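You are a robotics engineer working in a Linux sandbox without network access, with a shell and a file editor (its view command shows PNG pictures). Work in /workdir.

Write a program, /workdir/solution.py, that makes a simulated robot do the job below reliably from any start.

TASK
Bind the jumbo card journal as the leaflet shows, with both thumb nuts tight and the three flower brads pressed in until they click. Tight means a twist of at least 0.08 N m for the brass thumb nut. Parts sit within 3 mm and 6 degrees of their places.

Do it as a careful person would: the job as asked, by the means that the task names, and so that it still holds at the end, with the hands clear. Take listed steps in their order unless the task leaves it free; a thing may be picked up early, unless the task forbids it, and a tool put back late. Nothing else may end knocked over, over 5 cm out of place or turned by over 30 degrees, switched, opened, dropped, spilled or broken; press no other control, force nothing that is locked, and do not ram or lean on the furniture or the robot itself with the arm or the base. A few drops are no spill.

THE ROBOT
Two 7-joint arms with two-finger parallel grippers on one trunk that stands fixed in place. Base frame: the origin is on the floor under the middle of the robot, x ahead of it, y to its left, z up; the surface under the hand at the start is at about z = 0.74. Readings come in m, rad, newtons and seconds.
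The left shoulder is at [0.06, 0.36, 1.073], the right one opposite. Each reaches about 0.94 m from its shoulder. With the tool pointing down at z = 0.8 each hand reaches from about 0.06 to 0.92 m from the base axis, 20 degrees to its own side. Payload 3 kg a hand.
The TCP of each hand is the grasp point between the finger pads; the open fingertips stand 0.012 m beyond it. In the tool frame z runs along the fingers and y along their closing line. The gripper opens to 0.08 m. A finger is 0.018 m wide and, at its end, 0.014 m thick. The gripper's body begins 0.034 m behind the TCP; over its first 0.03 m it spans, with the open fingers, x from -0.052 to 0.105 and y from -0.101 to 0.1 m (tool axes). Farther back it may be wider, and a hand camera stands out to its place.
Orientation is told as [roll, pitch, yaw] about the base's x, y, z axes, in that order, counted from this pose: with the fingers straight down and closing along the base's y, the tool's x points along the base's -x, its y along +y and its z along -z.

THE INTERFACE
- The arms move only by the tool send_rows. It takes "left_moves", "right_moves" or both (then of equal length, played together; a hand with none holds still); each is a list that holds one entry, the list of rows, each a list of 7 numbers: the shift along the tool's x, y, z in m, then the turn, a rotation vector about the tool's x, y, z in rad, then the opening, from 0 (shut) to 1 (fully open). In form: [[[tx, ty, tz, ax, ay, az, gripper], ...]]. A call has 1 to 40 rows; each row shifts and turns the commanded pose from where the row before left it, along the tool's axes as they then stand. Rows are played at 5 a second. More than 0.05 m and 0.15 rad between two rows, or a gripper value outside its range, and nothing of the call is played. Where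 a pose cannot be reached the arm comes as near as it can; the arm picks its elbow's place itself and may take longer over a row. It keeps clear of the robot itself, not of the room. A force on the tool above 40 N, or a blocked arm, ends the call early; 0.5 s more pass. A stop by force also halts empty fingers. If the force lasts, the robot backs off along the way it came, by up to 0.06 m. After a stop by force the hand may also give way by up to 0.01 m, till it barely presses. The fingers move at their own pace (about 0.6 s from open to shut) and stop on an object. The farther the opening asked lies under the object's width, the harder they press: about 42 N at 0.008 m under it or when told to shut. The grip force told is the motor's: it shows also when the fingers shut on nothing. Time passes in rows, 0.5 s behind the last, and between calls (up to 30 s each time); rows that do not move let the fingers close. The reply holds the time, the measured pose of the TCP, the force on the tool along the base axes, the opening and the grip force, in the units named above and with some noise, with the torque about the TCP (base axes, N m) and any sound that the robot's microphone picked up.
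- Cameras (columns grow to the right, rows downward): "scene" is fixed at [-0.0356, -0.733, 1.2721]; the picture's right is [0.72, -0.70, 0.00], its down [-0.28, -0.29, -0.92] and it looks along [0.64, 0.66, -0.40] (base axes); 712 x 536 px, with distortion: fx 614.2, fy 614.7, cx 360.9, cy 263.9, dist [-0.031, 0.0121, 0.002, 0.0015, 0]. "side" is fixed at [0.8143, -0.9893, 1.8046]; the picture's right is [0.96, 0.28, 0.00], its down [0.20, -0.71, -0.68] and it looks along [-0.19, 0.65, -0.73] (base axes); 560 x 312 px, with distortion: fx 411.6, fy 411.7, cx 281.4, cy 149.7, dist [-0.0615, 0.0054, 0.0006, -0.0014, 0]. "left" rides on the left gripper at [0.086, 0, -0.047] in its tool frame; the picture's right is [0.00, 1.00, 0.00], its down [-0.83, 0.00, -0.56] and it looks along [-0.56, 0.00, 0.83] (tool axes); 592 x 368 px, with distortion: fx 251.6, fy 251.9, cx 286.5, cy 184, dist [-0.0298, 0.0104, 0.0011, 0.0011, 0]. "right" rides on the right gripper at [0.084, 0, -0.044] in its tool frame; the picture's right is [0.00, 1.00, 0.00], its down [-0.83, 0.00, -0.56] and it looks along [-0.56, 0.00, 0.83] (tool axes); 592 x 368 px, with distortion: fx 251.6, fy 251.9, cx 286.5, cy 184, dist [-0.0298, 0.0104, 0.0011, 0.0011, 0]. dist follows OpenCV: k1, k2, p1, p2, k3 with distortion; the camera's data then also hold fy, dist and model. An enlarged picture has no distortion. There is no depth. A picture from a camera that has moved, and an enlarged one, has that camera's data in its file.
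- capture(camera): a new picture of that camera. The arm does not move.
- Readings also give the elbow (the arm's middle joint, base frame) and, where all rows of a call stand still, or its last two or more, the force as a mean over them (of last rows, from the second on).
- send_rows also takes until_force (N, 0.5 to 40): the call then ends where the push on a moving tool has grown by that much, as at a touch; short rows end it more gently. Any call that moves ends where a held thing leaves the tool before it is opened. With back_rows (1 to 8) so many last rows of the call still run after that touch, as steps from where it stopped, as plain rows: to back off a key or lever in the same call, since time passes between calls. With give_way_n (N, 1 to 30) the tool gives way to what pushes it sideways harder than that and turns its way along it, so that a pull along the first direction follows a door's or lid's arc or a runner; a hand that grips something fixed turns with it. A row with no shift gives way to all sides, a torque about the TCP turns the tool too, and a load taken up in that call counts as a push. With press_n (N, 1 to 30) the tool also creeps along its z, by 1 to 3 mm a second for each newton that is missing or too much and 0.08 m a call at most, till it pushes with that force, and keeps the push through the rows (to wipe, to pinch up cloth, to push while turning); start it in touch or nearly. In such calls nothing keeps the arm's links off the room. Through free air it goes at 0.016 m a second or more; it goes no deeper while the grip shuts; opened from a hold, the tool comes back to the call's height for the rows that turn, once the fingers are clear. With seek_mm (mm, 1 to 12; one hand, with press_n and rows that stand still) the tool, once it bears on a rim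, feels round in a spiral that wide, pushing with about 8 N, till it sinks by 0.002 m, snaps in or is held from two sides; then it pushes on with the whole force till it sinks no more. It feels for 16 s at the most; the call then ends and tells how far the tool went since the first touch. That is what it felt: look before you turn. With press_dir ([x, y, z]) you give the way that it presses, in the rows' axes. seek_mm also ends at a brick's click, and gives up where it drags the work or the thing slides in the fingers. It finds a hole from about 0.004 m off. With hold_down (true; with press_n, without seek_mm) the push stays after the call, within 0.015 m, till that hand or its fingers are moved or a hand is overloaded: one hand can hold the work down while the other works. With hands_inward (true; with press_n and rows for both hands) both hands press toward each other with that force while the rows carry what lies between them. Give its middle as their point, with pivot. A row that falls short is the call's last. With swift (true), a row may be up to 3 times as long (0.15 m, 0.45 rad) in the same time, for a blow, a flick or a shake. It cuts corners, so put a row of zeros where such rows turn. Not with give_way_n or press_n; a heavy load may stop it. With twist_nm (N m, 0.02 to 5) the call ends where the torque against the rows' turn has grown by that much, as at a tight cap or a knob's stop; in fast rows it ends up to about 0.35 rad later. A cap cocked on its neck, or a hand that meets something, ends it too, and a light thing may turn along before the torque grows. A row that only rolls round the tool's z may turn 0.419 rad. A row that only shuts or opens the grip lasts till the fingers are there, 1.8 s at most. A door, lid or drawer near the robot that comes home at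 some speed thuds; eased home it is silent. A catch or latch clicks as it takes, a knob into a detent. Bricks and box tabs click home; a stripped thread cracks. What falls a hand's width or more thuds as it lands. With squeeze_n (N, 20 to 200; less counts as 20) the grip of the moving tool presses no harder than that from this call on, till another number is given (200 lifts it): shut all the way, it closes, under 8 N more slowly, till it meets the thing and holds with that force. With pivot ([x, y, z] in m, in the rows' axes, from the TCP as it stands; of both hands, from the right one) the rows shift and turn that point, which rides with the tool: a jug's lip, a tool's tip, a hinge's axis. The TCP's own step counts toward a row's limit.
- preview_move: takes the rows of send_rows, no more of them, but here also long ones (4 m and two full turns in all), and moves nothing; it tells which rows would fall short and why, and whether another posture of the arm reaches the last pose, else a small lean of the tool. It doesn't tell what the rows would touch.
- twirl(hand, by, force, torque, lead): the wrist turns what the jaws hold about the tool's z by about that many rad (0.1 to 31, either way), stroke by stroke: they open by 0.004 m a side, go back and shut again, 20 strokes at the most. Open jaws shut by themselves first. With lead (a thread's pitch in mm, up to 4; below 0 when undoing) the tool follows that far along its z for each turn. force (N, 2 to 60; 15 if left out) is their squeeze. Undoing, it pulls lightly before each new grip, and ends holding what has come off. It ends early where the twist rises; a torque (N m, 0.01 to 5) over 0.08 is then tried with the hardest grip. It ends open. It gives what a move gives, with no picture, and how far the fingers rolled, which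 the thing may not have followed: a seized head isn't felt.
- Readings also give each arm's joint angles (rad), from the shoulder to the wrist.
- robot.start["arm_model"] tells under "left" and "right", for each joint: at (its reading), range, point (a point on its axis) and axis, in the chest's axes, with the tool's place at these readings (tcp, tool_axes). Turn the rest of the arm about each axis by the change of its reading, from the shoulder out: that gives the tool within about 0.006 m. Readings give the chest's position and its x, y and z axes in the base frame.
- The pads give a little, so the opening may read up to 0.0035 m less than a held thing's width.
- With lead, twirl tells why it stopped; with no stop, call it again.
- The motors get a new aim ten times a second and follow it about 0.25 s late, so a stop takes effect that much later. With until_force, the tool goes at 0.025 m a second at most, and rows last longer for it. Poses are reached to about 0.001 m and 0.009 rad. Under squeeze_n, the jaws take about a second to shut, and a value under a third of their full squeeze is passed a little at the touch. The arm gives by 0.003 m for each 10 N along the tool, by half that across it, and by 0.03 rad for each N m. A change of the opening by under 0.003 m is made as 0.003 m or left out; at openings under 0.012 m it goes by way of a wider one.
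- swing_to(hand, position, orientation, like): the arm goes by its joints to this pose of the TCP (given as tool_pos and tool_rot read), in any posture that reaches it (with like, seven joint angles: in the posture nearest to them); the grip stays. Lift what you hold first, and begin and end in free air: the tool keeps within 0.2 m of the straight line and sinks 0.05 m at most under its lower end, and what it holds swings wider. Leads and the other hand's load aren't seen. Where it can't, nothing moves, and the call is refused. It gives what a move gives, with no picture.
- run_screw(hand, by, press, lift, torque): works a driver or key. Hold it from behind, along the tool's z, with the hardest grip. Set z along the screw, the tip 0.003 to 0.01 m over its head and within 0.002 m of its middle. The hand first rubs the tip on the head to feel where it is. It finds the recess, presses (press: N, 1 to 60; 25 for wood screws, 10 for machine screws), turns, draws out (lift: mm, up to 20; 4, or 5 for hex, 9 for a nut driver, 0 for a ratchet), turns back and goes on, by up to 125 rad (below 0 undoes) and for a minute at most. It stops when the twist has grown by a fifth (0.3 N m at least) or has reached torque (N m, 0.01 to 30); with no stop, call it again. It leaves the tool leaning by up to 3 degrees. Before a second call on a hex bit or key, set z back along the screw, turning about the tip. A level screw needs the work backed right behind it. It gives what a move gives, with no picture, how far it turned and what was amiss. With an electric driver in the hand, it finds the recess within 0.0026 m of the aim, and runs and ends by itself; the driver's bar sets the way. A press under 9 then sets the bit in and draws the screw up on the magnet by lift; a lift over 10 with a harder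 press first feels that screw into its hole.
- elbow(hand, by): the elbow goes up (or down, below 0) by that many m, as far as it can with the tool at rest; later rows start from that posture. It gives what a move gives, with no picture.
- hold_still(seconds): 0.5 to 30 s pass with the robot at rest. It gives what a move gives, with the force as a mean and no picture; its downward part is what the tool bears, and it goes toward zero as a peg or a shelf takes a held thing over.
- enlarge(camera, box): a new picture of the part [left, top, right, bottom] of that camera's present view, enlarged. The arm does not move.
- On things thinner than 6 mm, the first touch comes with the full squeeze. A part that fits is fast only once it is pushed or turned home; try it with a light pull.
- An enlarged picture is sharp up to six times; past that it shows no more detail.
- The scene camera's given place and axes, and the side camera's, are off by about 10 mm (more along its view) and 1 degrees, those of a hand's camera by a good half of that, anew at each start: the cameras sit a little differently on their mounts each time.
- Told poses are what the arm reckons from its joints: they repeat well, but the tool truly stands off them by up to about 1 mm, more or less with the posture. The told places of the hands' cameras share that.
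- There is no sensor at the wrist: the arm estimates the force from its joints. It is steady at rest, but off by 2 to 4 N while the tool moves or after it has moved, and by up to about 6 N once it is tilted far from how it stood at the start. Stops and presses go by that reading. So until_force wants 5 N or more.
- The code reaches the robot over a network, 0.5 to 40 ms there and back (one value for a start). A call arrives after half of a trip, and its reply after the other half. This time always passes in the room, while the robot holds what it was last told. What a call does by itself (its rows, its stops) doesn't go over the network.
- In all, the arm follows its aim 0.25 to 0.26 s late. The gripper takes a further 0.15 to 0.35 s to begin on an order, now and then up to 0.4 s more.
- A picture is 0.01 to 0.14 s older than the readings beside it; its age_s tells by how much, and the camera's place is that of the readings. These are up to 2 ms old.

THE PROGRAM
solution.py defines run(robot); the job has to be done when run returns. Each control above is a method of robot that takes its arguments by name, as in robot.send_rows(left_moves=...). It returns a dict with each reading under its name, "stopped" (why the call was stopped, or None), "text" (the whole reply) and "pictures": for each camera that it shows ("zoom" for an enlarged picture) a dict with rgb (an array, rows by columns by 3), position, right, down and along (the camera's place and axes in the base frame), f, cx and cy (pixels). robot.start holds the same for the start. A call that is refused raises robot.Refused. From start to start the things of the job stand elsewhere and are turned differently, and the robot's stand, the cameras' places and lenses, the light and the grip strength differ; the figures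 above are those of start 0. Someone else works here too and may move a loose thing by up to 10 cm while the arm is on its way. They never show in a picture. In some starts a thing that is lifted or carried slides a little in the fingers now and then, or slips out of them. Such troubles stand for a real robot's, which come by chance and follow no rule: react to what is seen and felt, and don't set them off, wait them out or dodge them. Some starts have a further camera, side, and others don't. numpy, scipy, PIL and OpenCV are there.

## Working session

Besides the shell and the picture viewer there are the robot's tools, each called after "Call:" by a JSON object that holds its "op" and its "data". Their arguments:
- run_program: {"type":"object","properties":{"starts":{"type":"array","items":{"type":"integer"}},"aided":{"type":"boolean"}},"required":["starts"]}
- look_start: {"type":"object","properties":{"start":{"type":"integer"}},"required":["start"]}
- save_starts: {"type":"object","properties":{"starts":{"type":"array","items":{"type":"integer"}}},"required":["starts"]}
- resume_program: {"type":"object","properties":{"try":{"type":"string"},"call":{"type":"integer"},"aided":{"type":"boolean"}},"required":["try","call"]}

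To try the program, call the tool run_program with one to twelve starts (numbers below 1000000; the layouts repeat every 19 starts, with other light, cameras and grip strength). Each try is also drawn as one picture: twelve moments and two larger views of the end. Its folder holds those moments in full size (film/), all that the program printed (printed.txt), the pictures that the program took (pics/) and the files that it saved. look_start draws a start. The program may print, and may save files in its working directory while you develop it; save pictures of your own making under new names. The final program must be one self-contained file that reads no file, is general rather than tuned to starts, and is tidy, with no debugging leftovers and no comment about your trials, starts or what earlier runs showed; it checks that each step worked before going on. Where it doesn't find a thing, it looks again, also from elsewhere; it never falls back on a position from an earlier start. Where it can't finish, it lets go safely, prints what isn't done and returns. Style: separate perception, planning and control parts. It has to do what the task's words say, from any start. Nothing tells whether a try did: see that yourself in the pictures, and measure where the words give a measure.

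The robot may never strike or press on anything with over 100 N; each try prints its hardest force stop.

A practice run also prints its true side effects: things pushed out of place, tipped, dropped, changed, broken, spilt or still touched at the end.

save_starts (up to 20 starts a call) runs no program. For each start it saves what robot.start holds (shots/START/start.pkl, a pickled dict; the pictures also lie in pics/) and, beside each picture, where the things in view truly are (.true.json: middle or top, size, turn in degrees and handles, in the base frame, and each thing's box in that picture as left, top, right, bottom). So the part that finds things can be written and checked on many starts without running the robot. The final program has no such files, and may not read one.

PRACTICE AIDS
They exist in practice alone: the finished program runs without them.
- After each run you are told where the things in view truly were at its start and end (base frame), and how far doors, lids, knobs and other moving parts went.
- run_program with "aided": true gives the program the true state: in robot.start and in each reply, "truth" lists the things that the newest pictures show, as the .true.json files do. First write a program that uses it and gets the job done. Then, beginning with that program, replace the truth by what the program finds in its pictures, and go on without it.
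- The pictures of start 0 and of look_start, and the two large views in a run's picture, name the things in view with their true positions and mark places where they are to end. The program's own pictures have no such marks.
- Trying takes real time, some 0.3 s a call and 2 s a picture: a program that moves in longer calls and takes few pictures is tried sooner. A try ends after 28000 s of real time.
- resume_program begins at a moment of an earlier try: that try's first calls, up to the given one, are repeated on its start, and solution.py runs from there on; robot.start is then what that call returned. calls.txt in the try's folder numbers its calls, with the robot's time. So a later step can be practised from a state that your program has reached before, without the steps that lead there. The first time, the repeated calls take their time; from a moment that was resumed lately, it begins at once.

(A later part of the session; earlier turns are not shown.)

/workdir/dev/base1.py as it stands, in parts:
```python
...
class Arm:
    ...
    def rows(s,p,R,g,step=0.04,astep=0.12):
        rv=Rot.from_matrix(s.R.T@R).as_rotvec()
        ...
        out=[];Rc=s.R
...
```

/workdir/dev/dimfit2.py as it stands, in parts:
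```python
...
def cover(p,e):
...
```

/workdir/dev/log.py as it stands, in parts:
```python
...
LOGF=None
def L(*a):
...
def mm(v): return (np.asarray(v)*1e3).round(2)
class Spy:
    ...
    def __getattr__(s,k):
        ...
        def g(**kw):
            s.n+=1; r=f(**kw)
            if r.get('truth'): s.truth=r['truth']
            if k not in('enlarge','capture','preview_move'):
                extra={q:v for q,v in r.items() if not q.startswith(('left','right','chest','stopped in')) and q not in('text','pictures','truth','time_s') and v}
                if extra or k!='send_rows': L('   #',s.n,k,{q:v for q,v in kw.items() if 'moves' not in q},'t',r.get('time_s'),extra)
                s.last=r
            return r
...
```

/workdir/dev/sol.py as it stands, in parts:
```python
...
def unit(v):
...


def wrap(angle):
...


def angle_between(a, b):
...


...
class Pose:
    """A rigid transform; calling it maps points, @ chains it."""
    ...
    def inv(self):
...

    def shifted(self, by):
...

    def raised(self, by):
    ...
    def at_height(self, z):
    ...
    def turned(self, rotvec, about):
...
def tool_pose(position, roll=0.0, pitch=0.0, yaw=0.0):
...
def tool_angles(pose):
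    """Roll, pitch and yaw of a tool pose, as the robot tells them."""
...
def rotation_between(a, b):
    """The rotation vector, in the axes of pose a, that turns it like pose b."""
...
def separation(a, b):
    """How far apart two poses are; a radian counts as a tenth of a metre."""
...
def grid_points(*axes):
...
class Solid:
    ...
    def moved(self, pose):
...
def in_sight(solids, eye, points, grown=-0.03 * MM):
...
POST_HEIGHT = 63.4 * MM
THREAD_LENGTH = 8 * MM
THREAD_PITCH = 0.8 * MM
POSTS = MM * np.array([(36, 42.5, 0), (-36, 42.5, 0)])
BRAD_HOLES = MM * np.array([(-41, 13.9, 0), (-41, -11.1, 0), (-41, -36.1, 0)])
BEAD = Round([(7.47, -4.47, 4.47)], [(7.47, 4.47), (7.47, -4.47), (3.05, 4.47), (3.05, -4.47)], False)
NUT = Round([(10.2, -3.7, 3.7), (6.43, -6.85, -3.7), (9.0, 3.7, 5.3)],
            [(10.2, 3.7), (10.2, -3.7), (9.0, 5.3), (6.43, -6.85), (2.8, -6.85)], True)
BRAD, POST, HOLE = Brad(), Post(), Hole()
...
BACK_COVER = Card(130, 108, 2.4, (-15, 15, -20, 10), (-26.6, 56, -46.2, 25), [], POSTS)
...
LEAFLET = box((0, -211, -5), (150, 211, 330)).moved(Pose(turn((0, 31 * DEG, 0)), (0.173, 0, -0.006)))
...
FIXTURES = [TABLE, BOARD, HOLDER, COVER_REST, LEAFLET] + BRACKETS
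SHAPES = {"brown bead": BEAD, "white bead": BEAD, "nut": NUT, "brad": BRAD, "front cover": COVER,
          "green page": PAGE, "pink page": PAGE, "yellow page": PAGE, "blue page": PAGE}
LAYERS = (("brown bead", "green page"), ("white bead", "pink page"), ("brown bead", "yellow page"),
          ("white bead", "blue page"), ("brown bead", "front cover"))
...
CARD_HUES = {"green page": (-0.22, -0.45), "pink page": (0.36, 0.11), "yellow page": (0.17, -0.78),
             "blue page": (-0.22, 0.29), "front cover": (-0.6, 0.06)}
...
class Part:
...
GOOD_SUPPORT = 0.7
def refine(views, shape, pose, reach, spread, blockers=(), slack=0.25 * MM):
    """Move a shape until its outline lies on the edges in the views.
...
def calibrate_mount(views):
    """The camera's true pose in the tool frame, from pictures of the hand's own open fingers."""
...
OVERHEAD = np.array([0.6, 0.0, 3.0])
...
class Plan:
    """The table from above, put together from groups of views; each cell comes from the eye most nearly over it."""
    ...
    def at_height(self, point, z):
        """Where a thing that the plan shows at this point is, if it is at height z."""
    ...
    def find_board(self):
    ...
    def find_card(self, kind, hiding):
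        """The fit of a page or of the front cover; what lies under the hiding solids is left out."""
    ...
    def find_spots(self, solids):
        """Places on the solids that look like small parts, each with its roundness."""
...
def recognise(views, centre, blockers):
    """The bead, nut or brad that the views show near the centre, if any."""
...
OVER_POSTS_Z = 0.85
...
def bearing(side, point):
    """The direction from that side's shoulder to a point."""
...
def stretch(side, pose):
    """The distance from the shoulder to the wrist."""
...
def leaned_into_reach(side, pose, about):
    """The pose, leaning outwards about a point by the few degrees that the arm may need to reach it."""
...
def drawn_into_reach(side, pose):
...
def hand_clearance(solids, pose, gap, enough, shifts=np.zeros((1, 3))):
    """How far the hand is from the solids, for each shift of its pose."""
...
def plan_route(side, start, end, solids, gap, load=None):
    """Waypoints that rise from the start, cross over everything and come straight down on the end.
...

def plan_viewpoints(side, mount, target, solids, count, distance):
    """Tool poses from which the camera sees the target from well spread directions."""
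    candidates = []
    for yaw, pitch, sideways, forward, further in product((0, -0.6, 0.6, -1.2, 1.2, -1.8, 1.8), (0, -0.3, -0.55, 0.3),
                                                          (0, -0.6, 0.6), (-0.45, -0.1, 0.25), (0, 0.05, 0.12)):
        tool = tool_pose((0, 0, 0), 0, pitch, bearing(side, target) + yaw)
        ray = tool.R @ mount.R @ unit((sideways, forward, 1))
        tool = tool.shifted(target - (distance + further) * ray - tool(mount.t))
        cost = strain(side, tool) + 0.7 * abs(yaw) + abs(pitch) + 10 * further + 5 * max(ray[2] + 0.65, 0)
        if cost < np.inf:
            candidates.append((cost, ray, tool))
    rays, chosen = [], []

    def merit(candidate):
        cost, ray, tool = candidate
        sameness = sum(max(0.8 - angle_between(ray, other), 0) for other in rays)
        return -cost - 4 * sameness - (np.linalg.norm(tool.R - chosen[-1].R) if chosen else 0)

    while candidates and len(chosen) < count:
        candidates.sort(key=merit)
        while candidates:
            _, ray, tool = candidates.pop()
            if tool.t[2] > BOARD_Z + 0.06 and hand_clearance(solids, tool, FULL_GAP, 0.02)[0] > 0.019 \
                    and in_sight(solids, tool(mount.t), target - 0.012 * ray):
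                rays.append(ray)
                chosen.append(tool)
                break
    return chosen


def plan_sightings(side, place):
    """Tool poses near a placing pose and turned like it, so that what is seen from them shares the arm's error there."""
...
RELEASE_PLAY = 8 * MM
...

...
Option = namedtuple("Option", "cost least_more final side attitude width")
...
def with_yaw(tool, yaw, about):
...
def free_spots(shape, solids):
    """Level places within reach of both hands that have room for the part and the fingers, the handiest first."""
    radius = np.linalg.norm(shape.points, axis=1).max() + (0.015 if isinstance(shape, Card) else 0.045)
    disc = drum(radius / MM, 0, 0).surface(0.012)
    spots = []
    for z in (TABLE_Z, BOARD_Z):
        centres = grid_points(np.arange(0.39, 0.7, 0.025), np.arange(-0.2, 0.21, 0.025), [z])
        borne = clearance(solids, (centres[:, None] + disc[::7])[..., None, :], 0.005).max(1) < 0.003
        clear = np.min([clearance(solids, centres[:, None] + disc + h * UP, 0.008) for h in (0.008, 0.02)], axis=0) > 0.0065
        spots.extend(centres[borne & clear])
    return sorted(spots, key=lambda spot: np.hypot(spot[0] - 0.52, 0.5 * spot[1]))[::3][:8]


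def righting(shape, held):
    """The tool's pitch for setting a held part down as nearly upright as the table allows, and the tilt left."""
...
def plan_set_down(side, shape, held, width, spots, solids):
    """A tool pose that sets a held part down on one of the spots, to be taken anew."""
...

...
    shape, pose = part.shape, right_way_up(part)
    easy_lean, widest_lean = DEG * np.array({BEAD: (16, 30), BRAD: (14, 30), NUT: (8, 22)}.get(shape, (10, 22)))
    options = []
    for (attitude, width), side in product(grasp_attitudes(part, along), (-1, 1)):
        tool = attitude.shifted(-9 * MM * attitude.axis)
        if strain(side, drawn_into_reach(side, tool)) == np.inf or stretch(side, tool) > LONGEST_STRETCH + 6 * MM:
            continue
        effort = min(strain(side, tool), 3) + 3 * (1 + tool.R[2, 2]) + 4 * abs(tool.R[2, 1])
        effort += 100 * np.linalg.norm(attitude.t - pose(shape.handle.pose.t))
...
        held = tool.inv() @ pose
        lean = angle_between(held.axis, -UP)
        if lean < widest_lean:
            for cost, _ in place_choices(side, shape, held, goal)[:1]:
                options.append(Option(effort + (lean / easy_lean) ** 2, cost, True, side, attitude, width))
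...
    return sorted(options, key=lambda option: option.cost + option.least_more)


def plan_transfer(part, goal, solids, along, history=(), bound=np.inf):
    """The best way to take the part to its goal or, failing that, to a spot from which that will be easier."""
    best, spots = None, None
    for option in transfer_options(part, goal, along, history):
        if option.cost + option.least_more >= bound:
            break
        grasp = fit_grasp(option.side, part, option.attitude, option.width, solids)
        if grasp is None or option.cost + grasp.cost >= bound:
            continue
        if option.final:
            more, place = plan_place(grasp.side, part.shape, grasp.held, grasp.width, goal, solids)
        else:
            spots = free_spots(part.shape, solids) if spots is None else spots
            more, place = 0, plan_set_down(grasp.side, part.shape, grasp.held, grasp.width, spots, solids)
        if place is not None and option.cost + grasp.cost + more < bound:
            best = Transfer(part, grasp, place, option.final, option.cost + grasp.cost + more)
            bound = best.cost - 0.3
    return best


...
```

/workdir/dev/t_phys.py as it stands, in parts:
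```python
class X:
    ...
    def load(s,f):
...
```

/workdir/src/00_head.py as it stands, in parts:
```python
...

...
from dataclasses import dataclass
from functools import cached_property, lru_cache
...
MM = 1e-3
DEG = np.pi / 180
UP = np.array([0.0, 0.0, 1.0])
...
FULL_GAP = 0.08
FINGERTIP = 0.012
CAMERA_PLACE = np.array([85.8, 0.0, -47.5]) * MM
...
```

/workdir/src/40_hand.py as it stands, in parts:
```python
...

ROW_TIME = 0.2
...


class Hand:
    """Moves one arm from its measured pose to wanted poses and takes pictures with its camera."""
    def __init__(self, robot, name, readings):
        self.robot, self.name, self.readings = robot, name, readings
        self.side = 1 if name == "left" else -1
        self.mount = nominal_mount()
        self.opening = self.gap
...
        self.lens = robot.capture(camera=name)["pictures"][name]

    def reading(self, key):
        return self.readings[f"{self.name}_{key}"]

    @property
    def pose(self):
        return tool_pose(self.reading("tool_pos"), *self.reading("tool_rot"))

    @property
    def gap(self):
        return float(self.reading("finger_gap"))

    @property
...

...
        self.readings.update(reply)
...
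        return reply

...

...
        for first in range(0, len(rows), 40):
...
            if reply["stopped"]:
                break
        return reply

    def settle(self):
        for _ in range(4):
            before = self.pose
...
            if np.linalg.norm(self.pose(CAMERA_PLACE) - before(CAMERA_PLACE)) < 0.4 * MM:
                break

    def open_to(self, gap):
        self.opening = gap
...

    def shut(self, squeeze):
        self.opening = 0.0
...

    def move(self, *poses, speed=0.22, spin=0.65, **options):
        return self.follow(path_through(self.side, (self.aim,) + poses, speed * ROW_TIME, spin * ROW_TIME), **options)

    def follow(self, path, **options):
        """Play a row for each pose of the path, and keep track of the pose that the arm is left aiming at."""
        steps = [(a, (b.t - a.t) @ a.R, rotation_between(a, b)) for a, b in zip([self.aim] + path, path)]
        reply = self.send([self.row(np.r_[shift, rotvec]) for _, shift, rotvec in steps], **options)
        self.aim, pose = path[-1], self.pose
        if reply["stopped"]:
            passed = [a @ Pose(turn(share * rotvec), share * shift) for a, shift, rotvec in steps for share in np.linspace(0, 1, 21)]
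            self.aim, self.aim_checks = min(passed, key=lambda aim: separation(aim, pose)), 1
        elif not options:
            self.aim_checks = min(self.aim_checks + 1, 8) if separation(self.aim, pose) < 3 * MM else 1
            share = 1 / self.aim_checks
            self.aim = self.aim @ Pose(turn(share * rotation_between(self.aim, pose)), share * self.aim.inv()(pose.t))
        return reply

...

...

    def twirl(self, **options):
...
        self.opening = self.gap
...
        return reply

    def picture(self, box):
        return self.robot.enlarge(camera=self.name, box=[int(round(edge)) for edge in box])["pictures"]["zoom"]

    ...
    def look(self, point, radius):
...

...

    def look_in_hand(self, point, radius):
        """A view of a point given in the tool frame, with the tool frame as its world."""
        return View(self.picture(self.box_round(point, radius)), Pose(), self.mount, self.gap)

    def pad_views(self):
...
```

```bash
cd /workdir && export OMP_NUM_THREADS=1
python3 - <<'E'
def sub(p,a,b):
    s=open(p).read(); assert s.count(a)==1,(p,a,s.count(a)); open(p,'w').write(s.replace(a,b))
g='src/32_grasps.py'
sub(g,'''def transfer_options(part, goal, along, failed):
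    """Ways to take hold of the part, the most promising first; grasps like the failed ones count as worse."""''',
'''def transfer_options(part, goal, along, history):
    """Ways to take hold of the part, the most promising first; what the history shows as tried counts as worse."""''')
sub(g,'''        effort += sum(2.0 for grasp in failed if grasp.side == side and np.linalg.norm(grasp.tool.R - tool.R) < 0.45)
''','''        effort += sum(2.0 for tried in history if tried.grasp.side == side and separation(tried.grasp.tool, tool) < 0.04)
''')
sub(g,'''        options.append(Option(effort + REGRASP_COST + 12 * righting(shape, held)[1], 0, False, side, attitude, width))
''','''        detour = REGRASP_COST * (1 + sum(not tried.final for tried in history)) + 12 * righting(shape, held)[1]
        options.append(Option(effort + detour, 0, False, side, attitude, width))
''')
sub(g,'along, failed=(), bound','along, history=(), bound')
sub(g,'goal, along, failed):\n        if option','goal, along, history):\n        if option')
sub(g,'REGRASP_COST = 4.0','REGRASP_COST = 4.5')
sub(g,'np.arange(-0.25, 0.26, 0.025)','np.arange(-0.2, 0.21, 0.025)')
sub('src/00_head.py','from collections import namedtuple','from collections import Counter, namedtuple')
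h='src/40_hand.py'
s=open(h).read()
a=s.index('    def send('); b=s.index('    def move(')
s=s[:a]+'''    @property
    def push(self):
        """The upward force on the tool."""
        return float(self.reading("contact_force")[2])

    def note(self, reply):
        self.readings.update(reply)
        self.clicks += any(sound in str(reply.get("heard")) for sound in ("snap", "click"))
        return reply

    def row(self, step=np.zeros(6), opening=None):
        opening = self.opening if opening is None else opening
        return [float(value) for value in step] + [float(np.clip(opening / FULL_GAP, 0, 1))]

    def send(self, rows, **options):
        for first in range(0, len(rows), 40):
            reply = self.note(self.robot.send_rows(**{f"{self.name}_moves": [rows[first:first + 40]]}, **options))
            if reply["stopped"]:
                break
        return reply

    def settle(self):
        for _ in range(4):
            before = self.pose
            self.send([self.row()])
            if np.linalg.norm(self.pose(CAMERA_PLACE) - before(CAMERA_PLACE)) < 0.4 * MM:
                break

    def open_to(self, gap):
        self.opening = gap
        self.send([self.row()] * 2)

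    def shut(self, squeeze):
        self.opening = 0.0
        self.send([self.row()] * 3, squeeze_n=squeeze)

'''+s[b:]
s=s.replace('self.send([np.r_[shift, rotvec] for','self.send([self.row(np.r_[shift, rotvec]) for')
s=s.replace('''        self.aim, self.aim_checks = self.pose, 0
''','''        self.aim, self.aim_checks = self.pose, 1
        self.clicks = 0
''')
a=s.index('    def twirl('); b=s.index('    def picture(')
s=s[:a]+'''    def forget_aim(self):
        self.aim, self.aim_checks = self.pose, 1

    def wind(self, angle, width):
        """Take light hold of a round thing, roll it clockwise with a slight push, let go and roll back."""
        count = int(np.ceil(angle / FASTEST_ROLL))
        roll, push = np.array([0, 0, 0, 0, 0, angle / count]), np.array([0, 0, 1.2 * MM, 0, 0, 0])
        forth = [self.row(step, width - 3 * MM) for step in [np.zeros(6), push] + [roll] * count]
        back = [self.row(step) for step in [np.zeros(6), -push] + [-roll] * count]
        if self.send(forth + back, squeeze_n=200)["stopped"]:
            self.forget_aim()

    def twirl(self, **options):
        reply = self.note(self.robot.twirl(hand=self.name, **options))
        self.opening = self.gap
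        self.forget_aim()
        return reply

'''+s[b:]
s=s.replace('ROW_TIME = 0.2\n','ROW_TIME = 0.2\nFASTEST_ROLL = 0.41\n')
open(h,'w').write(s)
E
cat > src/26_fits.py <<'E'
# ----------------------------------------------------------------------------
# Perception: things whose poses are roughly known
# ----------------------------------------------------------------------------

FAIR_SUPPORT = 0.55


def best_fit(views, shape, guesses, reach, spread, blockers=(), slack=0.0, enough=0.8):
    """Refine one guess after the other until a fit has enough support, and give the best."""
    best = None
    for guess in guesses:
        fit = refine(views, shape, guess, reach, spread, blockers, slack)
        fit = refine(views, shape, fit.pose, reach / 3, spread, blockers, slack)
        if best is None or fit.support > best.support:
            best = fit
        if best.support >= enough:
            break
    return best


def nearest_first(*ranges):
    return sorted(grid_points(*ranges), key=np.linalg.norm)


def fit_lying_card(views, part, blockers):
    """The pose of a card from close views, starting from a rough one."""
    guesses = [part.pose.turned(5 * DEG * np.array([x, y, 0]), part.pose.t).raised(5 * MM * z)
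               for x, y, z in nearest_first(*[(-1, 0, 1)] * 3)]
    return best_fit(views, part.shape, guesses, 4 * MM, [0.005] * 3 + [0.1] * 3, blockers, 0.5 * MM, 0.75)


def fit_below(view, part, blockers):
    """The pose of a resting part from the hand that is about to take it."""
    return best_fit([view], part.shape, [part.pose], 2.5 * MM, [0.002, 0.002, 0.0004] + [0.02] * 3, blockers)


def fit_in_hand(views, shape, held):
    """The pose of a part in the tool frame; it may have slid along the pads and turned between them."""
    size = np.linalg.norm(shape.points, axis=1).max()
    guesses = (held.turned((0, spin * 4 * MM / size, 0), held(shape.handle.pose.t)).shifted(2.5 * MM * np.array([x, 0, z]))
               for x, z, spin in nearest_first(range(-3, 4), range(-2, 3), range(-2, 3)))
    return best_fit(views, shape, guesses, 1.8 * MM, [0.002, 0.0005, 0.002, 0.03, 0.12, 0.02],
                    enough=0.75 if isinstance(shape, Card) else 0.88)


def fit_landmark(views, shape, point, blockers):
    """The place of a post's tip or of a hole."""
    guesses = [Pose(t=point + 2 * MM * shift) for shift in nearest_first(range(-2, 3), range(-2, 3), (-1, 0, 1))]
    return best_fit(views, shape, guesses, 2 * MM, [0.003] * 3 + [1e-4] * 3, blockers, 0.1 * MM, GOOD_SUPPORT)


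def fit_on_seat(view, shape, seat, blockers):
    """The pose of a part that a post or a hole leaves free to sit higher or lower."""
    guesses = [seat.raised(rise * MM) for rise in (0, 2, -2, 4)]
    return best_fit([view], shape, guesses, 2 * MM, [0.0004, 0.0004, 0.003] + [0.03] * 3, blockers, enough=0.75)


E
cat > src/34_steps.py <<'E'
# ----------------------------------------------------------------------------
# Planning: the leaflet's steps and what is known of the table
# ----------------------------------------------------------------------------

DEEPEST_BEAD_CARRY = 30 * MM
NUT_DROP = 4 * MM

# A step's seat and the points of its landmarks are given in the frame of the back cover.
Step = namedtuple("Step", "kind seat landmark points")


def leaflet_steps():
    tips, level, steps = POSTS + POST_HEIGHT * UP, 0.0, []
    for bead, card in LAYERS:
        steps += [Step(bead, post + (level + BEAD.foot) * UP, POST, tip[None]) for post, tip in zip(POSTS, tips)]
        level += 2 * BEAD.foot + SHAPES[card].foot
        steps.append(Step(card, level * UP, POST, tips))
    steps += [Step("nut", tip + (NUT.foot - NUT_DROP) * UP, POST, tip[None]) for tip in tips]
    return steps + [Step("brad", hole + BRAD.half_height * UP, HOLE, hole[None]) for hole in BRAD_HOLES + level * UP]


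STEPS = leaflet_steps()
KIT = Counter(step.kind for step in STEPS)

# Heights over a part's seat: where its foot meets the post or hole, between which it may catch, where it is let go.
Descent = namedtuple("Descent", "entry catch clear release")


def plan_descent(step):
    shape = SHAPES[step.kind]
    entry = step.points[0, 2] + shape.foot - step.seat[2]
    if shape in (NUT, BRAD):
        return Descent(entry, entry, entry - 3 * MM, MM if shape is BRAD else 0.0)
    release = max(entry - shape.foot - DEEPEST_BEAD_CARRY, 0.0) if shape is BEAD else 0.0
    return Descent(entry, entry - THREAD_LENGTH + MM, max(entry - THREAD_LENGTH - 3 * MM, 0.0), release)


def aligned_seat(step, jig, measured):
    """The step's seat in the base frame, given where its landmarks were measured."""
    expected = jig(step.points)
    seat = (jig @ Pose(t=step.seat)).shifted(measured.mean(0) - expected.mean(0))
    if len(measured) == 1:
        return seat
    yaws = [np.arctan2(*(points[0] - points[1])[1::-1]) for points in (measured, expected)]
    return seat.turned(wrap(yaws[0] - yaws[1]) * UP, measured.mean(0))


def wiggle(tool, top, bottom, radii, turns):
    """Poses that circle down over the tool pose and end in line with it again."""
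    shares = np.linspace(0, 1, 5 * turns)
    angles, radius = 2 * np.pi * turns * shares, np.interp(shares, (0, 1), radii)
    shifts = np.column_stack([radius * np.cos(angles), radius * np.sin(angles), top + (bottom - top) * shares])
    return [tool.shifted(shift) for shift in shifts] + [tool.raised(bottom)]


def straight_down(tool, top, bottom, step):
    return [tool.raised(rise) for rise in np.linspace(top, bottom, int(np.ceil((top - bottom) / step)) + 1)[1:]]


class Scene:
    """Where the board and the parts are known to be."""

    def __init__(self):
        self.board = self.jig = None
        self.fixtures, self.loose, self.fitted = [], [], []

    def set_board(self, board):
        self.board, self.jig = board, board.raised(BACK_COVER.foot)
        self.fixtures = [solid.moved(board) for solid in FIXTURES] + [solid.moved(self.jig) for solid in BACK_COVER.solids]

    def solids(self, but=None):
        return self.fixtures + [solid for part in self.loose + self.fitted if part is not but for solid in part.solids]

    def solids_near(self, point, but=None):
        return [solid for solid in self.solids(but) if solid.distance(point) < 0.08]

    def missing(self):
        return KIT - Counter(part.kind for part in self.loose + self.fitted)

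    def knows_part_at(self, point):
        return any(np.linalg.norm(part.pose.t - point) < 0.011
                   for part in self.loose + self.fitted if isinstance(part.shape, Round))

    def on_a_card(self, point):
        sheets = [part.solids[0] for part in self.loose + self.fitted if isinstance(part.shape, Card)]
        return not in_sight(sheets + [BACK_COVER.sheet.moved(self.jig)], OVERHEAD, point - 0.1 * UP)

    def choose(self, step, history, first_choice):
        """The best transfer for a step; a part that was handled already goes before the others."""
        goal = (self.jig @ Pose(t=step.seat)).raised(plan_descent(step).release)
        parts = sorted((part for part in self.loose if part.kind == step.kind),
                       key=lambda part: (part is not first_choice, np.linalg.norm(part.pose.t - goal.t)))
        best = None
        for part in parts:
            bound = best.cost - 0.5 if best else np.inf
            best = plan_transfer(part, goal, self.solids(part), self.board.R[:, 0], history, bound) or best
            if best and part is first_choice:
                break
        return best


E
cat > src/42_arms.py <<'E'
# ----------------------------------------------------------------------------
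# Control: both arms in the scene
# ----------------------------------------------------------------------------

class Mishap(Exception):
    """An attempt went wrong; another one may work."""


class Unfinished(Exception):
    """The job cannot go on."""


class Arms:
    """Takes one hand at a time across the table while the other waits at its side."""

    def __init__(self, robot, scene):
        readings = dict(robot.start)
        self.hands = {1: Hand(robot, "left", readings), -1: Hand(robot, "right", readings)}
        self.scene = scene

    def travel(self, hand, end, load=None):
        for _ in range(2):
            if hand.move(*plan_route(hand.side, hand.aim, end, self.scene.solids(), hand.gap, load))["stopped"]:
                raise Mishap("the hand was stopped on its way")
            hand.settle()
            if separation(hand.pose, end) < 5 * MM:
                return
        raise Mishap("the hand did not arrive")

    def park(self, hand):
        rest = tool_pose((0.45, hand.side * 0.5, 1.0), yaw=hand.side * 0.3)
        if separation(hand.pose, rest) > 0.02:
            self.travel(hand, rest)

    def take(self, side):
        """The hand on that side, once the other is out of its way."""
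        self.park(self.hands[-side])
        return self.hands[side]

    def calibrate(self):
        """Find how each hand's camera sits, from its fingers in front of different backgrounds."""
        for hand in self.hands.values():
            if hand.gap < FULL_GAP - MM:
                hand.open_to(FULL_GAP)
            views = hand.pad_views()
            for x, y in ((0.45, 0.5), (0.4, 0.3), (0.6, 0.4)):
                self.travel(hand, tool_pose((x, hand.side * y, 1.0), yaw=hand.side * 0.3))
                views = views[-2:] + hand.pad_views()
                fit = calibrate_mount(views)
                if fit.support > GOOD_SUPPORT:
                    hand.mount = fit.pose
                    break
            else:
                raise Unfinished(f"the {hand.name} camera does not show its fingers")


E
cat > src/44_lookout.py <<'E'
# ----------------------------------------------------------------------------
# Control: looking for things
# ----------------------------------------------------------------------------

SURVEY_Z = 1.11
# Rounds of camera stations: x, distance from the middle, pitch.
SURVEYS = (((0.5, 0.22, 0.45), (0.65, 0.22, 0.0)), ((0.56, 0.34, 0.45), (0.7, 0.3, 0.1)), ((0.45, 0.15, 0.45), (0.68, 0.15, 0.1)))


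class Lookout:
    """Moves the hand cameras about to keep the scene up to date."""

    def __init__(self, arms, scene):
        self.arms, self.scene = arms, scene

    def survey(self, stations):
        for hand in self.arms.hands.values():
            self.arms.park(hand)
        groups = []
        for (x, y, pitch), hand in product(stations, self.arms.hands.values()):
            tool = tool_pose((x, hand.side * y, SURVEY_Z), pitch=pitch) @ Pose(t=-CAMERA_PLACE)
            hand.opening = FULL_GAP
            self.arms.travel(hand, drawn_into_reach(hand.side, tool))
            groups.append(hand.look_all_over())
        return Plan(groups)

    def views_round(self, point, radius, distance=0.16):
        """Three views of a point from different sides, taken by the hand that is better placed."""
        ready = min(self.arms.hands.values(), key=lambda hand: np.linalg.norm(hand.pose.t - point))
        hand = self.arms.take(ready.side if ready.side * point[1] > -0.05 else -ready.side)
        hand.opening = FULL_GAP
        views = []
        for tool in plan_viewpoints(hand.side, hand.mount, point, self.scene.solids(), 3, distance):
            self.arms.travel(hand, tool)
            views.append(hand.look(point, radius))
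        return views

    def inspect_spot(self, point):
        """Look closely at a point and add the small part that lies there to the scene."""
        views = self.views_round(point, 0.026)
        part = recognise(views, point, self.scene.solids_near(point)) if len(views) > 1 else None
        if part is None or self.scene.knows_part_at(part.pose.t):
            return None
        self.scene.loose.append(part)
        return part

    def inspect_card(self, part):
        """Look closely at a card that is not in the scene, and add it if it lies about where its pose says."""
        views = self.views_round(part.pose.t, 0.075, 0.2)
        fit = fit_lying_card(views, part, self.scene.solids_near(part.pose.t))
        if fit.support < FAIR_SUPPORT:
            return None
        self.scene.loose.append(Part(part.kind, fit.pose))
        return self.scene.loose[-1]

    def inspect(self, part):
        """Look anew at a part where it was last known to be."""
        if part in self.scene.loose:
            self.scene.loose.remove(part)
        return self.inspect_card(part) if isinstance(part.shape, Card) else self.inspect_spot(part.pose.t)

    def update_cards(self, plan):
        scene = self.scene
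        scene.loose = [part for part in scene.loose if isinstance(part.shape, Round)]
        for kind in CARD_HUES:
            if scene.missing()[kind]:
                fit = plan.find_card(kind, [LEAFLET.moved(scene.board), BACK_COVER.sheet.moved(scene.jig)])
                if fit.support > FAIR_SUPPORT:
                    scene.loose.append(Part(kind, fit.pose))

    def likely_spots(self, plan, near):
        """The spots that may be unknown small parts: the clear ones in an order that keeps the way short, then the others."""
        def doubt(spot):
            point, rounded = spot
            distance = np.linalg.norm((point - near)[:2]) if near is not None else 0.0
            return max(0.75 - rounded, 0) + 0.2 * self.scene.on_a_card(point) + 0.5 * distance - 0.001 * point[1]

        leaflet = LEAFLET.moved(self.scene.board)
        spots = [spot for spot in plan.find_spots(self.scene.solids()) if in_sight([leaflet], OVERHEAD, spot[0] - 0.03 * UP)]
        return [point for point, _ in sorted(spots, key=doubt)]

    def search(self, kinds, near=None):
        """Survey the table, from new stations each time, until no part of these kinds is missing."""
        scene = self.scene
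        for stations in SURVEYS:
            plan = self.survey(stations)
            if scene.board is None:
                scene.set_board(plan.find_board())
            self.update_cards(plan)
            in_vain = 0
            for point in self.likely_spots(plan, near):
                if in_vain < 8 and any(scene.missing()[kind] for kind in kinds if kind not in CARD_HUES):
                    in_vain += not scene.knows_part_at(point) and not self.inspect_spot(point)
            if not any(scene.missing()[kind] for kind in kinds):
                return

    def find_again(self, part):
        """The part as it lies now, after it was set down, dropped or not found in its place."""
        found = self.inspect(part)
        if found and found.kind == part.kind:
            return found
        known = list(self.scene.loose)
        if self.scene.missing()[part.kind]:
            self.search([part.kind], part.pose.t)
        found = next((other for other in self.scene.loose if other.kind == part.kind and other not in known), None)
        return self.inspect(found) if found and isinstance(found.shape, Card) else found

    def measure_seat(self, hand, step, place):
        """Where the step's part is to sit, as seen by the hand that will put it there."""
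        points = self.scene.jig(step.points)
        hand.opening = FULL_GAP
        views = []
        for tool in sorted(plan_sightings(hand.side, place), key=lambda tool: np.linalg.norm(tool.t - hand.pose.t)):
            self.arms.travel(hand, tool)
            views.append([hand.look(point - 0.005 * UP, 0.018) for point in points])
        fits = [fit_landmark(seen, step.landmark, point, self.scene.solids_near(point) if step.landmark is POST else ())
                for point, seen in zip(points, zip(*views))]
        if min(fit.support for fit in fits) < FAIR_SUPPORT:
            raise Mishap("its place is not to be seen")
        return aligned_seat(step, self.scene.jig, np.array([fit.pose.t for fit in fits]))


E
cat > src/46_handling.py <<'E'
# ----------------------------------------------------------------------------
# Control: handling a part
# ----------------------------------------------------------------------------

APPROACH = 0.03
HOVER = 4 * MM
SQUEEZE = 35.0
TOUCH_FORCE = 11.0


class Handling:
    """One transfer of a part, from taking hold to letting go. The part's pose follows the hand that holds it."""

    def __init__(self, arms, scene, transfer):
        self.arms, self.scene, self.hand = arms, scene, arms.take(transfer.grasp.side)
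        self.part, self.grasp, self.place = transfer.part, transfer.grasp, transfer.place
        self.shape, self.held = transfer.part.shape, transfer.grasp.held

    @property
    def holding(self):
        return self.hand.opening == 0 and -4.5 * MM < self.hand.gap - self.grasp.width < 2 * MM

    def check_hold(self):
        self.part.pose = self.hand.pose @ self.held
        if not self.holding:
            raise Mishap("it slipped out of the fingers")

    def carry_to(self, tool):
        try:
            self.arms.travel(self.hand, tool, self.held(self.shape.points))
        finally:
            self.check_hold()

    def pick(self):
        hand, part = self.hand, self.part
        hand.opening = self.grasp.opening
        self.arms.travel(hand, self.grasp.tool.raised(APPROACH))
        view = hand.look(part.pose.t, 0.06 if isinstance(self.shape, Card) else 0.016)
        fit = fit_below(view, part, self.scene.solids_near(part.pose.t, part))
        if fit.support < FAIR_SUPPORT:
            raise Mishap("it no longer lies where it was seen")
        tool = self.grasp.tool.shifted(fit.pose.t - part.pose.t)
        hand.move(tool.raised(APPROACH / 2), tool, speed=0.025, until_force=TOUCH_FORCE)
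        if np.linalg.norm(hand.pose.t - tool.t) > 2 * MM:
            raise Mishap("the fingers met something beside it")
        hand.shut(SQUEEZE)
        if not self.holding:
            raise Mishap("the fingers did not close on it")
        self.scene.loose.remove(part)
        hand.move(tool.raised(APPROACH), speed=0.06)
        self.check_hold()

    def look_at_hold(self):
        """Update how the part sits in the fingers; tells how far that is from what was believed."""
        if isinstance(self.shape, Card):
            views = [self.hand.look_in_hand(point, 0.035) for point in self.held(np.vstack([POSTS, np.zeros(3)]))]
        else:
            views = [self.hand.look_in_hand(self.held.t, 0.018)]
        fit = fit_in_hand(views, self.shape, self.held)
        if fit.support < FAIR_SUPPORT:
            raise Mishap("it sits unclearly in the fingers")
        before, self.held = self.held, fit.pose
        return np.linalg.norm(self.held(self.shape.points) - before(self.shape.points), axis=1).max()

    def tool_for(self, seat, release):
        """The tool pose that puts the part on its seat as it is held now."""
        tool = seat @ self.held.inv()
        if isinstance(self.shape, Round):
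            tool = with_yaw(tool, tool_angles(self.place)[2], seat.t)
        tool = leaned_into_reach(self.hand.side, tool, seat.t + release * UP)
        room = hand_clearance(self.scene.solids(), tool.raised(release + 3 * MM), round(self.grasp.width, 3), MM)[0]
        if room < 0 or angle_between((tool @ self.held).axis, UP) > 3 * DEG:
            raise Mishap("it cannot be fitted as it is held")
        return tool

    def line_up(self, seat, descent):
        """Hold the part just over its post or hole, until a look shows that it has stayed put in the fingers."""
        self.carry_to(self.place.at_height(OVER_POSTS_Z))
        self.look_at_hold()
        for _ in range(3):
            tool = self.tool_for(seat, descent.release)
            self.hand.move(tool.raised(descent.entry + 2 * HOVER), tool.raised(descent.entry + HOVER), speed=0.04)
            self.check_hold()
            if self.look_at_hold() < 1.5 * MM:
                break
        return self.tool_for(seat, descent.release)

    def lower(self, path):
        """Follow a path downwards with care; tells whether the hand got to its end."""
        self.hand.follow(path, until_force=TOUCH_FORCE)
        self.check_hold()
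        return self.hand.pose.t[2] - path[-1].t[2] < 1.5 * MM

    def thread(self, tool, descent):
        """Circle down past the place where the part can catch, more widely if it does; tells whether it got past."""
        path = straight_down(tool, descent.entry + HOVER, descent.catch, 2.5 * MM)
        if not self.lower(path + wiggle(tool, descent.catch, descent.clear, (0.6 * MM, 0.6 * MM), 3)):
            caught = self.hand.pose.t[2] - tool.t[2]
            below = max(caught - 4 * MM, descent.clear)
            path = wiggle(tool, caught + MM, below, (0.8 * MM, 2 * MM), 5) + straight_down(tool, below, descent.clear, MM)
            if not self.lower(path):
                return False
        return self.look_at_hold() < 2.5 * MM

    def insert(self, seat, descent):
        for _ in range(3):
            tool = self.line_up(seat, descent)
            if self.thread(tool, descent) and self.lower(straight_down(tool, descent.clear + MM, descent.release, 4 * MM)):
                self.let_go()
                self.part.pose = seat
                return
            self.hand.move(tool.raised(descent.entry + 2 * HOVER), speed=0.03)
        raise Mishap("it does not go into its place")

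    def set_down(self):
        """Put the part on a free spot, as nearly upright as the hold allows."""
        solids = self.scene.solids()
        tool = plan_set_down(self.hand.side, self.shape, self.held, self.grasp.width, free_spots(self.shape, solids), solids)
        tool = tool or self.grasp.tool
        self.carry_to(tool.raised(APPROACH))
        self.lower(straight_down(tool, APPROACH, 4 * MM, 5 * MM) + straight_down(tool, 4 * MM, 0, 2 * MM))
        self.let_go()

    def let_go(self):
        self.hand.open_to(self.grasp.width + RELEASE_PLAY)
        self.rise()

    def rise(self):
        self.hand.move(self.hand.aim.at_height(max(self.hand.pose.t[2], OVER_POSTS_Z)), speed=0.1)

    def abandon(self):
        """Leave the part lying safely and take the hand out of the way."""
        if self.holding:
            self.rise()
            with suppress(Mishap):
                self.set_down()
        if self.hand.opening == 0:
            self.hand.open_to(self.grasp.opening)
        self.rise()

    def check_seat(self):
        """Make sure by a look that the part sits where it was put, and count it as fitted."""
        seat = self.part.pose
        view = self.hand.look(seat.t, 0.08 if isinstance(self.shape, Card) else 0.02)
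        fit = fit_on_seat(view, self.shape, seat, self.scene.fixtures)
        if fit.support < FAIR_SUPPORT or np.linalg.norm(fit.pose.t - seat.t) > 3 * MM or angle_between(fit.pose.axis, UP) > 6 * DEG:
            raise Mishap("it does not sit in its place")
        self.scene.fitted.append(self.part)


# ----------------------------------------------------------------------------
# Control: fastening
# ----------------------------------------------------------------------------

NUT_GRIP = 7.5 * MM
NUT_OPENING = 0.029
NUT_STROKE = 4.4
NUT_TORQUE = 0.15
HARDEST_PRESS = 31.0


def tighten_nut(arms, nut):
    """Wind a nut that rests on its post down the thread, and twist it tight."""
    tight = nut.pose.raised(NUT_DROP - THREAD_LENGTH)
    hand = arms.take(min(arms.hands, key=lambda side: stretch(side, tool_pose(nut.pose.t))))

    def grip(roll):
        yaw = bearing(hand.side, nut.pose.t) - hand.side * np.pi / 4 + roll
        return leaned_into_reach(hand.side, tool_pose(nut.pose.t + NUT_GRIP * UP, yaw=yaw), nut.pose.t)

    def way_left():
        fit = fit_on_seat(hand.look(nut.pose.t, 0.02), NUT, nut.pose, ())
        if fit.support < FAIR_SUPPORT:
            raise Mishap("it is no longer on its post")
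        nut.pose = tight.at_height(fit.pose.t[2])
        return nut.pose.t[2] - tight.t[2]

    hand.opening = NUT_OPENING
    arms.travel(hand, grip(NUT_STROKE / 2).raised(APPROACH))
    for _ in range(4):
        strokes = round(way_left() / THREAD_PITCH * 2 * np.pi / NUT_STROKE)
        if strokes < 1:
            break
        hand.move(grip(NUT_STROKE / 2).raised(-0.2 * MM * min(strokes, 5)), until_force=TOUCH_FORCE)
        for _ in range(min(strokes, 5)):
            hand.wind(NUT_STROKE, 2 * NUT.radius)
    for _ in range(4):
        hand.opening = NUT_OPENING
        hand.move(grip(1.0))
        reply = hand.twirl(by=3 * np.pi, lead=THREAD_PITCH / MM, torque=NUT_TORQUE)
        if "torque asked" in (reply["stopped"] or "") and way_left() < 1.2 * MM:
            hand.move(hand.aim.at_height(OVER_POSTS_Z), speed=0.1)
            return
    raise Mishap("it does not come tight at the end of the thread")


def press_brad(arms, hand, brad):
    """Press a brad that stands in its hole with the shut fingertips until it clicks."""
    top = brad.pose.t + (BRAD.half_height + FINGERTIP) * UP
    tool = leaned_into_reach(hand.side, tool_pose(top, yaw=tool_angles(hand.pose)[2]), brad.pose.t)
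    hand.opening = 0.0
    arms.travel(hand, tool.raised(0.012))
    idle, clicks = hand.push, hand.clicks
    for depth in np.arange(4, 30, 2.5) * MM:
        hand.move(tool.raised(-depth), speed=0.015, until_force=HARDEST_PRESS)
        if hand.clicks > clicks or hand.push - idle > HARDEST_PRESS - 3:
            break
    hand.move(tool.at_height(OVER_POSTS_Z), speed=0.06)


E
cat > src/50_job.py <<'E'
# ----------------------------------------------------------------------------
# The job
# ----------------------------------------------------------------------------

ATTEMPTS = 10


class Job:
    def __init__(self, robot):
        self.robot, self.scene = robot, Scene()
        self.arms = Arms(robot, self.scene)
        self.lookout = Lookout(self.arms, self.scene)

    def fasten(self, handling, clicks):
        """Tighten a nut, or press a brad unless it has clicked since that count of clicks."""
        if handling.shape is NUT:
            tighten_nut(self.arms, handling.part)
        elif handling.shape is BRAD:
            for _ in range(2):
                if handling.hand.clicks == clicks:
                    press_brad(self.arms, handling.hand, handling.part)
            if handling.hand.clicks == clicks:
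                raise Mishap("it does not click")

    def attempt(self, step, transfer):
        """Carry out one transfer; after a mishap the part is left lying and the hand is clear."""
        handling = Handling(self.arms, self.scene, transfer)
        try:
            if transfer.final:
                seat = self.lookout.measure_seat(handling.hand, step, transfer.place)
                handling.pick()
                clicks = handling.hand.clicks
                handling.insert(seat, plan_descent(step))
                handling.check_seat()
                self.fasten(handling, clicks)
            else:
                handling.pick()
                handling.look_at_hold()
                handling.set_down()
        except (Mishap, self.robot.Refused):
            if transfer.part in self.scene.fitted:
                self.scene.fitted.remove(transfer.part)
            handling.abandon()
            raise

    def do_step(self, step):
        history, trouble = [], "it was not found where a hand can take it"
        part = next((part for part in self.scene.loose if part.kind == step.kind and step.kind in CARD_HUES), None)
        for _ in range(ATTEMPTS):
            try:
                part = part and self.lookout.find_again(part)
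                transfer = self.scene.choose(step, history, part)
                if transfer is None:
                    break
                part = transfer.part
                history.append(transfer)
                self.attempt(step, transfer)
                if transfer.final:
                    return
            except (Mishap, self.robot.Refused) as mishap:
                trouble = str(mishap)
        raise Unfinished(f"{step.kind}: {trouble}")

    def bind(self):
        self.arms.calibrate()
        self.lookout.search(list(KIT))
        for step in STEPS:
            self.do_step(step)

    def withdraw(self):
        for hand in self.arms.hands.values():
            with suppress(Mishap, self.robot.Refused):
                self.arms.park(hand)


def run(robot):
    job = Job(robot)
    try:
        job.bind()
        print("The journal is bound: both nuts are tight and the three brads have clicked.")
    except (Unfinished, Mishap, robot.Refused) as trouble:
        print(f"Stopped ({trouble}). Not done: {', '.join(step.kind for step in STEPS[len(job.scene.fitted):])}.")
    job.withdraw()
E
python3 - <<'E'
def sub(p,a,b):
    s=open(p).read(); assert s.count(a)==1,(p,a,s.count(a)); open(p,'w').write(s.replace(a,b))
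sub('src/00_head.py','from dataclasses','from contextlib import suppress\nfrom dataclasses')
sub('src/40_hand.py','''    def look_in_hand(''','''    def look_all_over(self):
        """Enlarged views that together cover the camera's picture down to the fingers."""
        size = np.array(self.lens["rgb"].shape[1::-1])
        return [self.view(np.r_[corner * size, (corner + 0.38) * size]) for corner in grid_points((0, 0.31, 0.62), (0, 0.337))]

    def look_in_hand(''')
sub('src/30_paths.py','count, distance=0.16, used=()):','count, distance):')
sub('src/30_paths.py','directions, unlike the used ones.','directions.')
sub('src/30_paths.py','[unit(target - eye) for eye in used], []','[], []')
E
cat > dev/spy.py <<'E'


# ---- development logging
_T0=_time.time(); _R=[None]; _KEEP=[]
def _now(): r=_R[0]; return f"@{r.n} t{r.last.get('time_s',0):.0f} w{(_time.time()-_T0)/60:.1f}"
def _ang(p): return (tool_angles(p)/DEG).round().astype(int)
def _tilt(p): return round(angle_between(p.axis,UP)/DEG,1)
def _wrap(owner,name,before=None,after=None):
    f=owner[name] if isinstance(owner,dict) else getattr(owner,name)
    def g(*a,**k):
        if before: before(*a,**k)
        r=f(*a,**k)
        if after: after(r,*a,**k)
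        return r
    if isinstance(owner,dict): owner[name]=g
    else: setattr(owner,name,g)
_G=globals(); _VIEWS={}
def _v(r,v,picture,tool,mount,gap): v.n=_R[0].n; _VIEWS[v.n]=(v.f,v.centre,tool.R,tool.t,mount.R,mount.t,gap)
_wrap(View,'__init__',after=_v)
def _f(fit): return f's{fit.support:.2f}/{fit.count} @{_R[0].n}'
_wrap(_G,'calibrate_mount',after=lambda r,v:L('mount',mm(r.pose.t),_f(r)))
_wrap(_G,'recognise',after=lambda r,v,c,b:L(' found',r and r.kind,(r.pose.t if r else c).round(3),r and _tilt(r.pose),'@%d'%_R[0].n))
_wrap(Plan,'find_card',after=lambda r,p,k,h:L(' card',k,r.pose.t.round(3),round(r.pose.yaw/DEG),_tilt(r.pose),_f(r)))
_wrap(_G,'fit_lying_card',after=lambda r,v,p,b:L('  lying',mm(r.pose.t-p.pose.t),_tilt(r.pose),_f(r)))
_wrap(_G,'fit_below',after=lambda r,v,p,b:L('  below',mm(r.pose.t-p.pose.t),_f(r)))
_wrap(_G,'fit_in_hand',after=lambda r,v,s,h:L('  inhand',mm(r.pose.t),'d',mm(r.pose.t-h.t),(h.R@rotation_between(h,r.pose)/DEG).round(1),_f(r)))
_wrap(_G,'fit_landmark',after=lambda r,v,s,p,b:L('  mark',mm(r.pose.t-p),_f(r)))
_wrap(_G,'fit_on_seat',after=lambda r,v,s,p,b:L('  seat',mm(r.pose.t-p.t),'z',round(r.pose.t[2]*1e3,1),_tilt(r.pose),_f(r)))
_wrap(Lookout,'survey',before=lambda s,st:L('SURVEY',_now()))
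_wrap(Handling,'lower',after=lambda r,s,p:L('  lower',r,mm(s.hand.pose.t-p[-1].t),s.hand.reading('contact_force'),'gap',round(s.hand.gap*1e3,1)))
_wrap(Hand,'shut',after=lambda r,h,q:L('  shut',round(h.gap*1e3,1),mm(h.pose.t-h.aim.t)))
_wrap(Hand,'wind',after=lambda r,h,*a:L('  wind',_now(),mm(h.pose.t-h.aim.t)))
_wrap(Hand,'move',after=lambda r,h,*a,**k:k.get('until_force',0)>20 and L('  press',mm(h.pose.t-a[-1].t),h.push))
_wrap(Job,'attempt',before=lambda j,st,t:L(' try',t.part.pose.t.round(3),_tilt(t.part.pose),'LR'[t.grasp.side<0],'final' if t.final else 'stage',_ang(t.grasp.tool),_ang(t.place),f'c{t.cost:.1f}',_now()))
def _save(j,name):
    P=lambda ps:[(p.kind,p.pose.R,p.pose.t) for p in ps]; s=j.scene
    pickle.dump(dict(n=_R[0].n,m={k:(h.mount.R,h.mount.t) for k,h in j.arms.hands.items()},B=(s.board.R,s.board.t),loose=P(s.loose),fitted=P(s.fitted)),open(name,'wb')); pickle.dump(_VIEWS,open('views.pkl','wb'))
def _load(j,name):
    d=pickle.load(open(name,'rb')); s=j.scene; s.set_board(Pose(*d['B'])); s.loose,s.fitted=([Part(k,Pose(R,t)) for k,R,t in d[q]] for q in('loose','fitted'))
    for k,h in j.arms.hands.items(): h.mount=Pose(*d['m'][k])
def _step(j,st): n=len(j.scene.fitted); _save(j,f'state_{n}.pkl'); L('STEP',n,st.kind,_now())
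_wrap(Job,'do_step',before=_step)
def _mishap(s,*a): L('  MISHAP',*a,_now()); Exception.__init__(s,*a)
Mishap.__init__=_mishap
_run=run
def run(robot):
    _R[0]=Spy(robot)
    try: _run(_R[0])
    except Exception: L('CRASH',traceback.format_exc()); print('CRASH')
    L('END',_now()); pickle.dump(_VIEWS,open('views.pkl','wb'))
E
python3 - <<'E'
s=open('/workdir/dev/log.py').read()
s=s.replace("if not q.startswith(('left','right','chest'))","if not q.startswith(('left','right','chest','stopped in'))")
open('/workdir/dev/log.py','w').write(s)
E
cat > dev/build.sh <<'E'
#!/bin/bash
cd /workdir; cat src/*.py > dev/sol.py; cat src/*.py "$@" > solution.py; python3 -c "import ast;ast.parse(open('solution.py').read())"
E
dev/build.sh dev/log.py dev/spy.py; python3 -c "
import solution as S
for s in S.STEPS: print(s.kind,(s.seat*1e3).round(1),[round(x*1e3,1) for x in S.plan_descent(s)])"; python3 -m pyflakes solution.py 2>&1 | head
```

```text
brown bead [36.  42.5  4.5] [np.float64(63.4), np.float64(56.4), np.float64(52.4), np.float64(28.9)]
brown bead [-36.   42.5   4.5] [np.float64(63.4), np.float64(56.4), np.float64(52.4), np.float64(28.9)]
green page [ 0.   0.  10.4] [np.float64(54.5), np.float64(47.5), np.float64(43.5), 0.0]
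white bead [36.  42.5 14.9] [np.float64(53.0), np.float64(46.0), np.float64(42.0), np.float64(18.5)]
white bead [-36.   42.5  14.9] [np.float64(53.0), np.float64(46.0), np.float64(42.0), np.float64(18.5)]
pink page [ 0.   0.  20.9] [np.float64(44.0), np.float64(37.0), np.float64(33.0), 0.0]
brown bead [36.  42.5 25.3] [np.float64(42.5), np.float64(35.5), np.float64(31.5), np.float64(8.0)]
brown bead [-36.   42.5  25.3] [np.float64(42.5), np.float64(35.5), np.float64(31.5), np.float64(8.0)]
yellow page [ 0.   0.  31.3] [np.float64(33.6), np.float64(26.6), np.float64(22.6), 0.0]
white bead [36.  42.5 35.8] [np.float64(32.1), np.float64(25.1), np.float64(21.1), 0.0]
white bead [-36.   42.5  35.8] [np.float64(32.1), np.float64(25.1), np.float64(21.1), 0.0]
blue page [ 0.   0.  41.8] [np.float64(23.1), np.float64(16.1), np.float64(12.1), 0.0]
brown bead [36.  42.5 46.2] [np.float64(21.6), np.float64(14.6), np.float64(10.6), 0.0]
brown bead [-36.   42.5  46.2] [np.float64(21.6), np.float64(14.6), np.float64(10.6), 0.0]
front cover [ 0.   0.  53.1] [np.float64(12.7), np.float64(5.7), np.float64(1.7), 0.0]
nut [36.  42.5 66.2] [np.float64(4.0), np.float64(4.0), np.float64(1.0), 0.0]
nut [-36.   42.5  66.2] [np.float64(4.0), np.float64(4.0), np.float64(1.0), 0.0]
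brad [-41.   13.9  56.1] [np.float64(6.0), np.float64(6.0), np.float64(3.0), 1.0]
brad [-41.  -11.1  56.1] [np.float64(6.0), np.float64(6.0), np.float64(3.0), 1.0]
brad [-41.  -36.1  56.1] [np.float64(6.0), np.float64(6.0), np.float64(3.0), 1.0]
python3.13: No module named pyflakes
```

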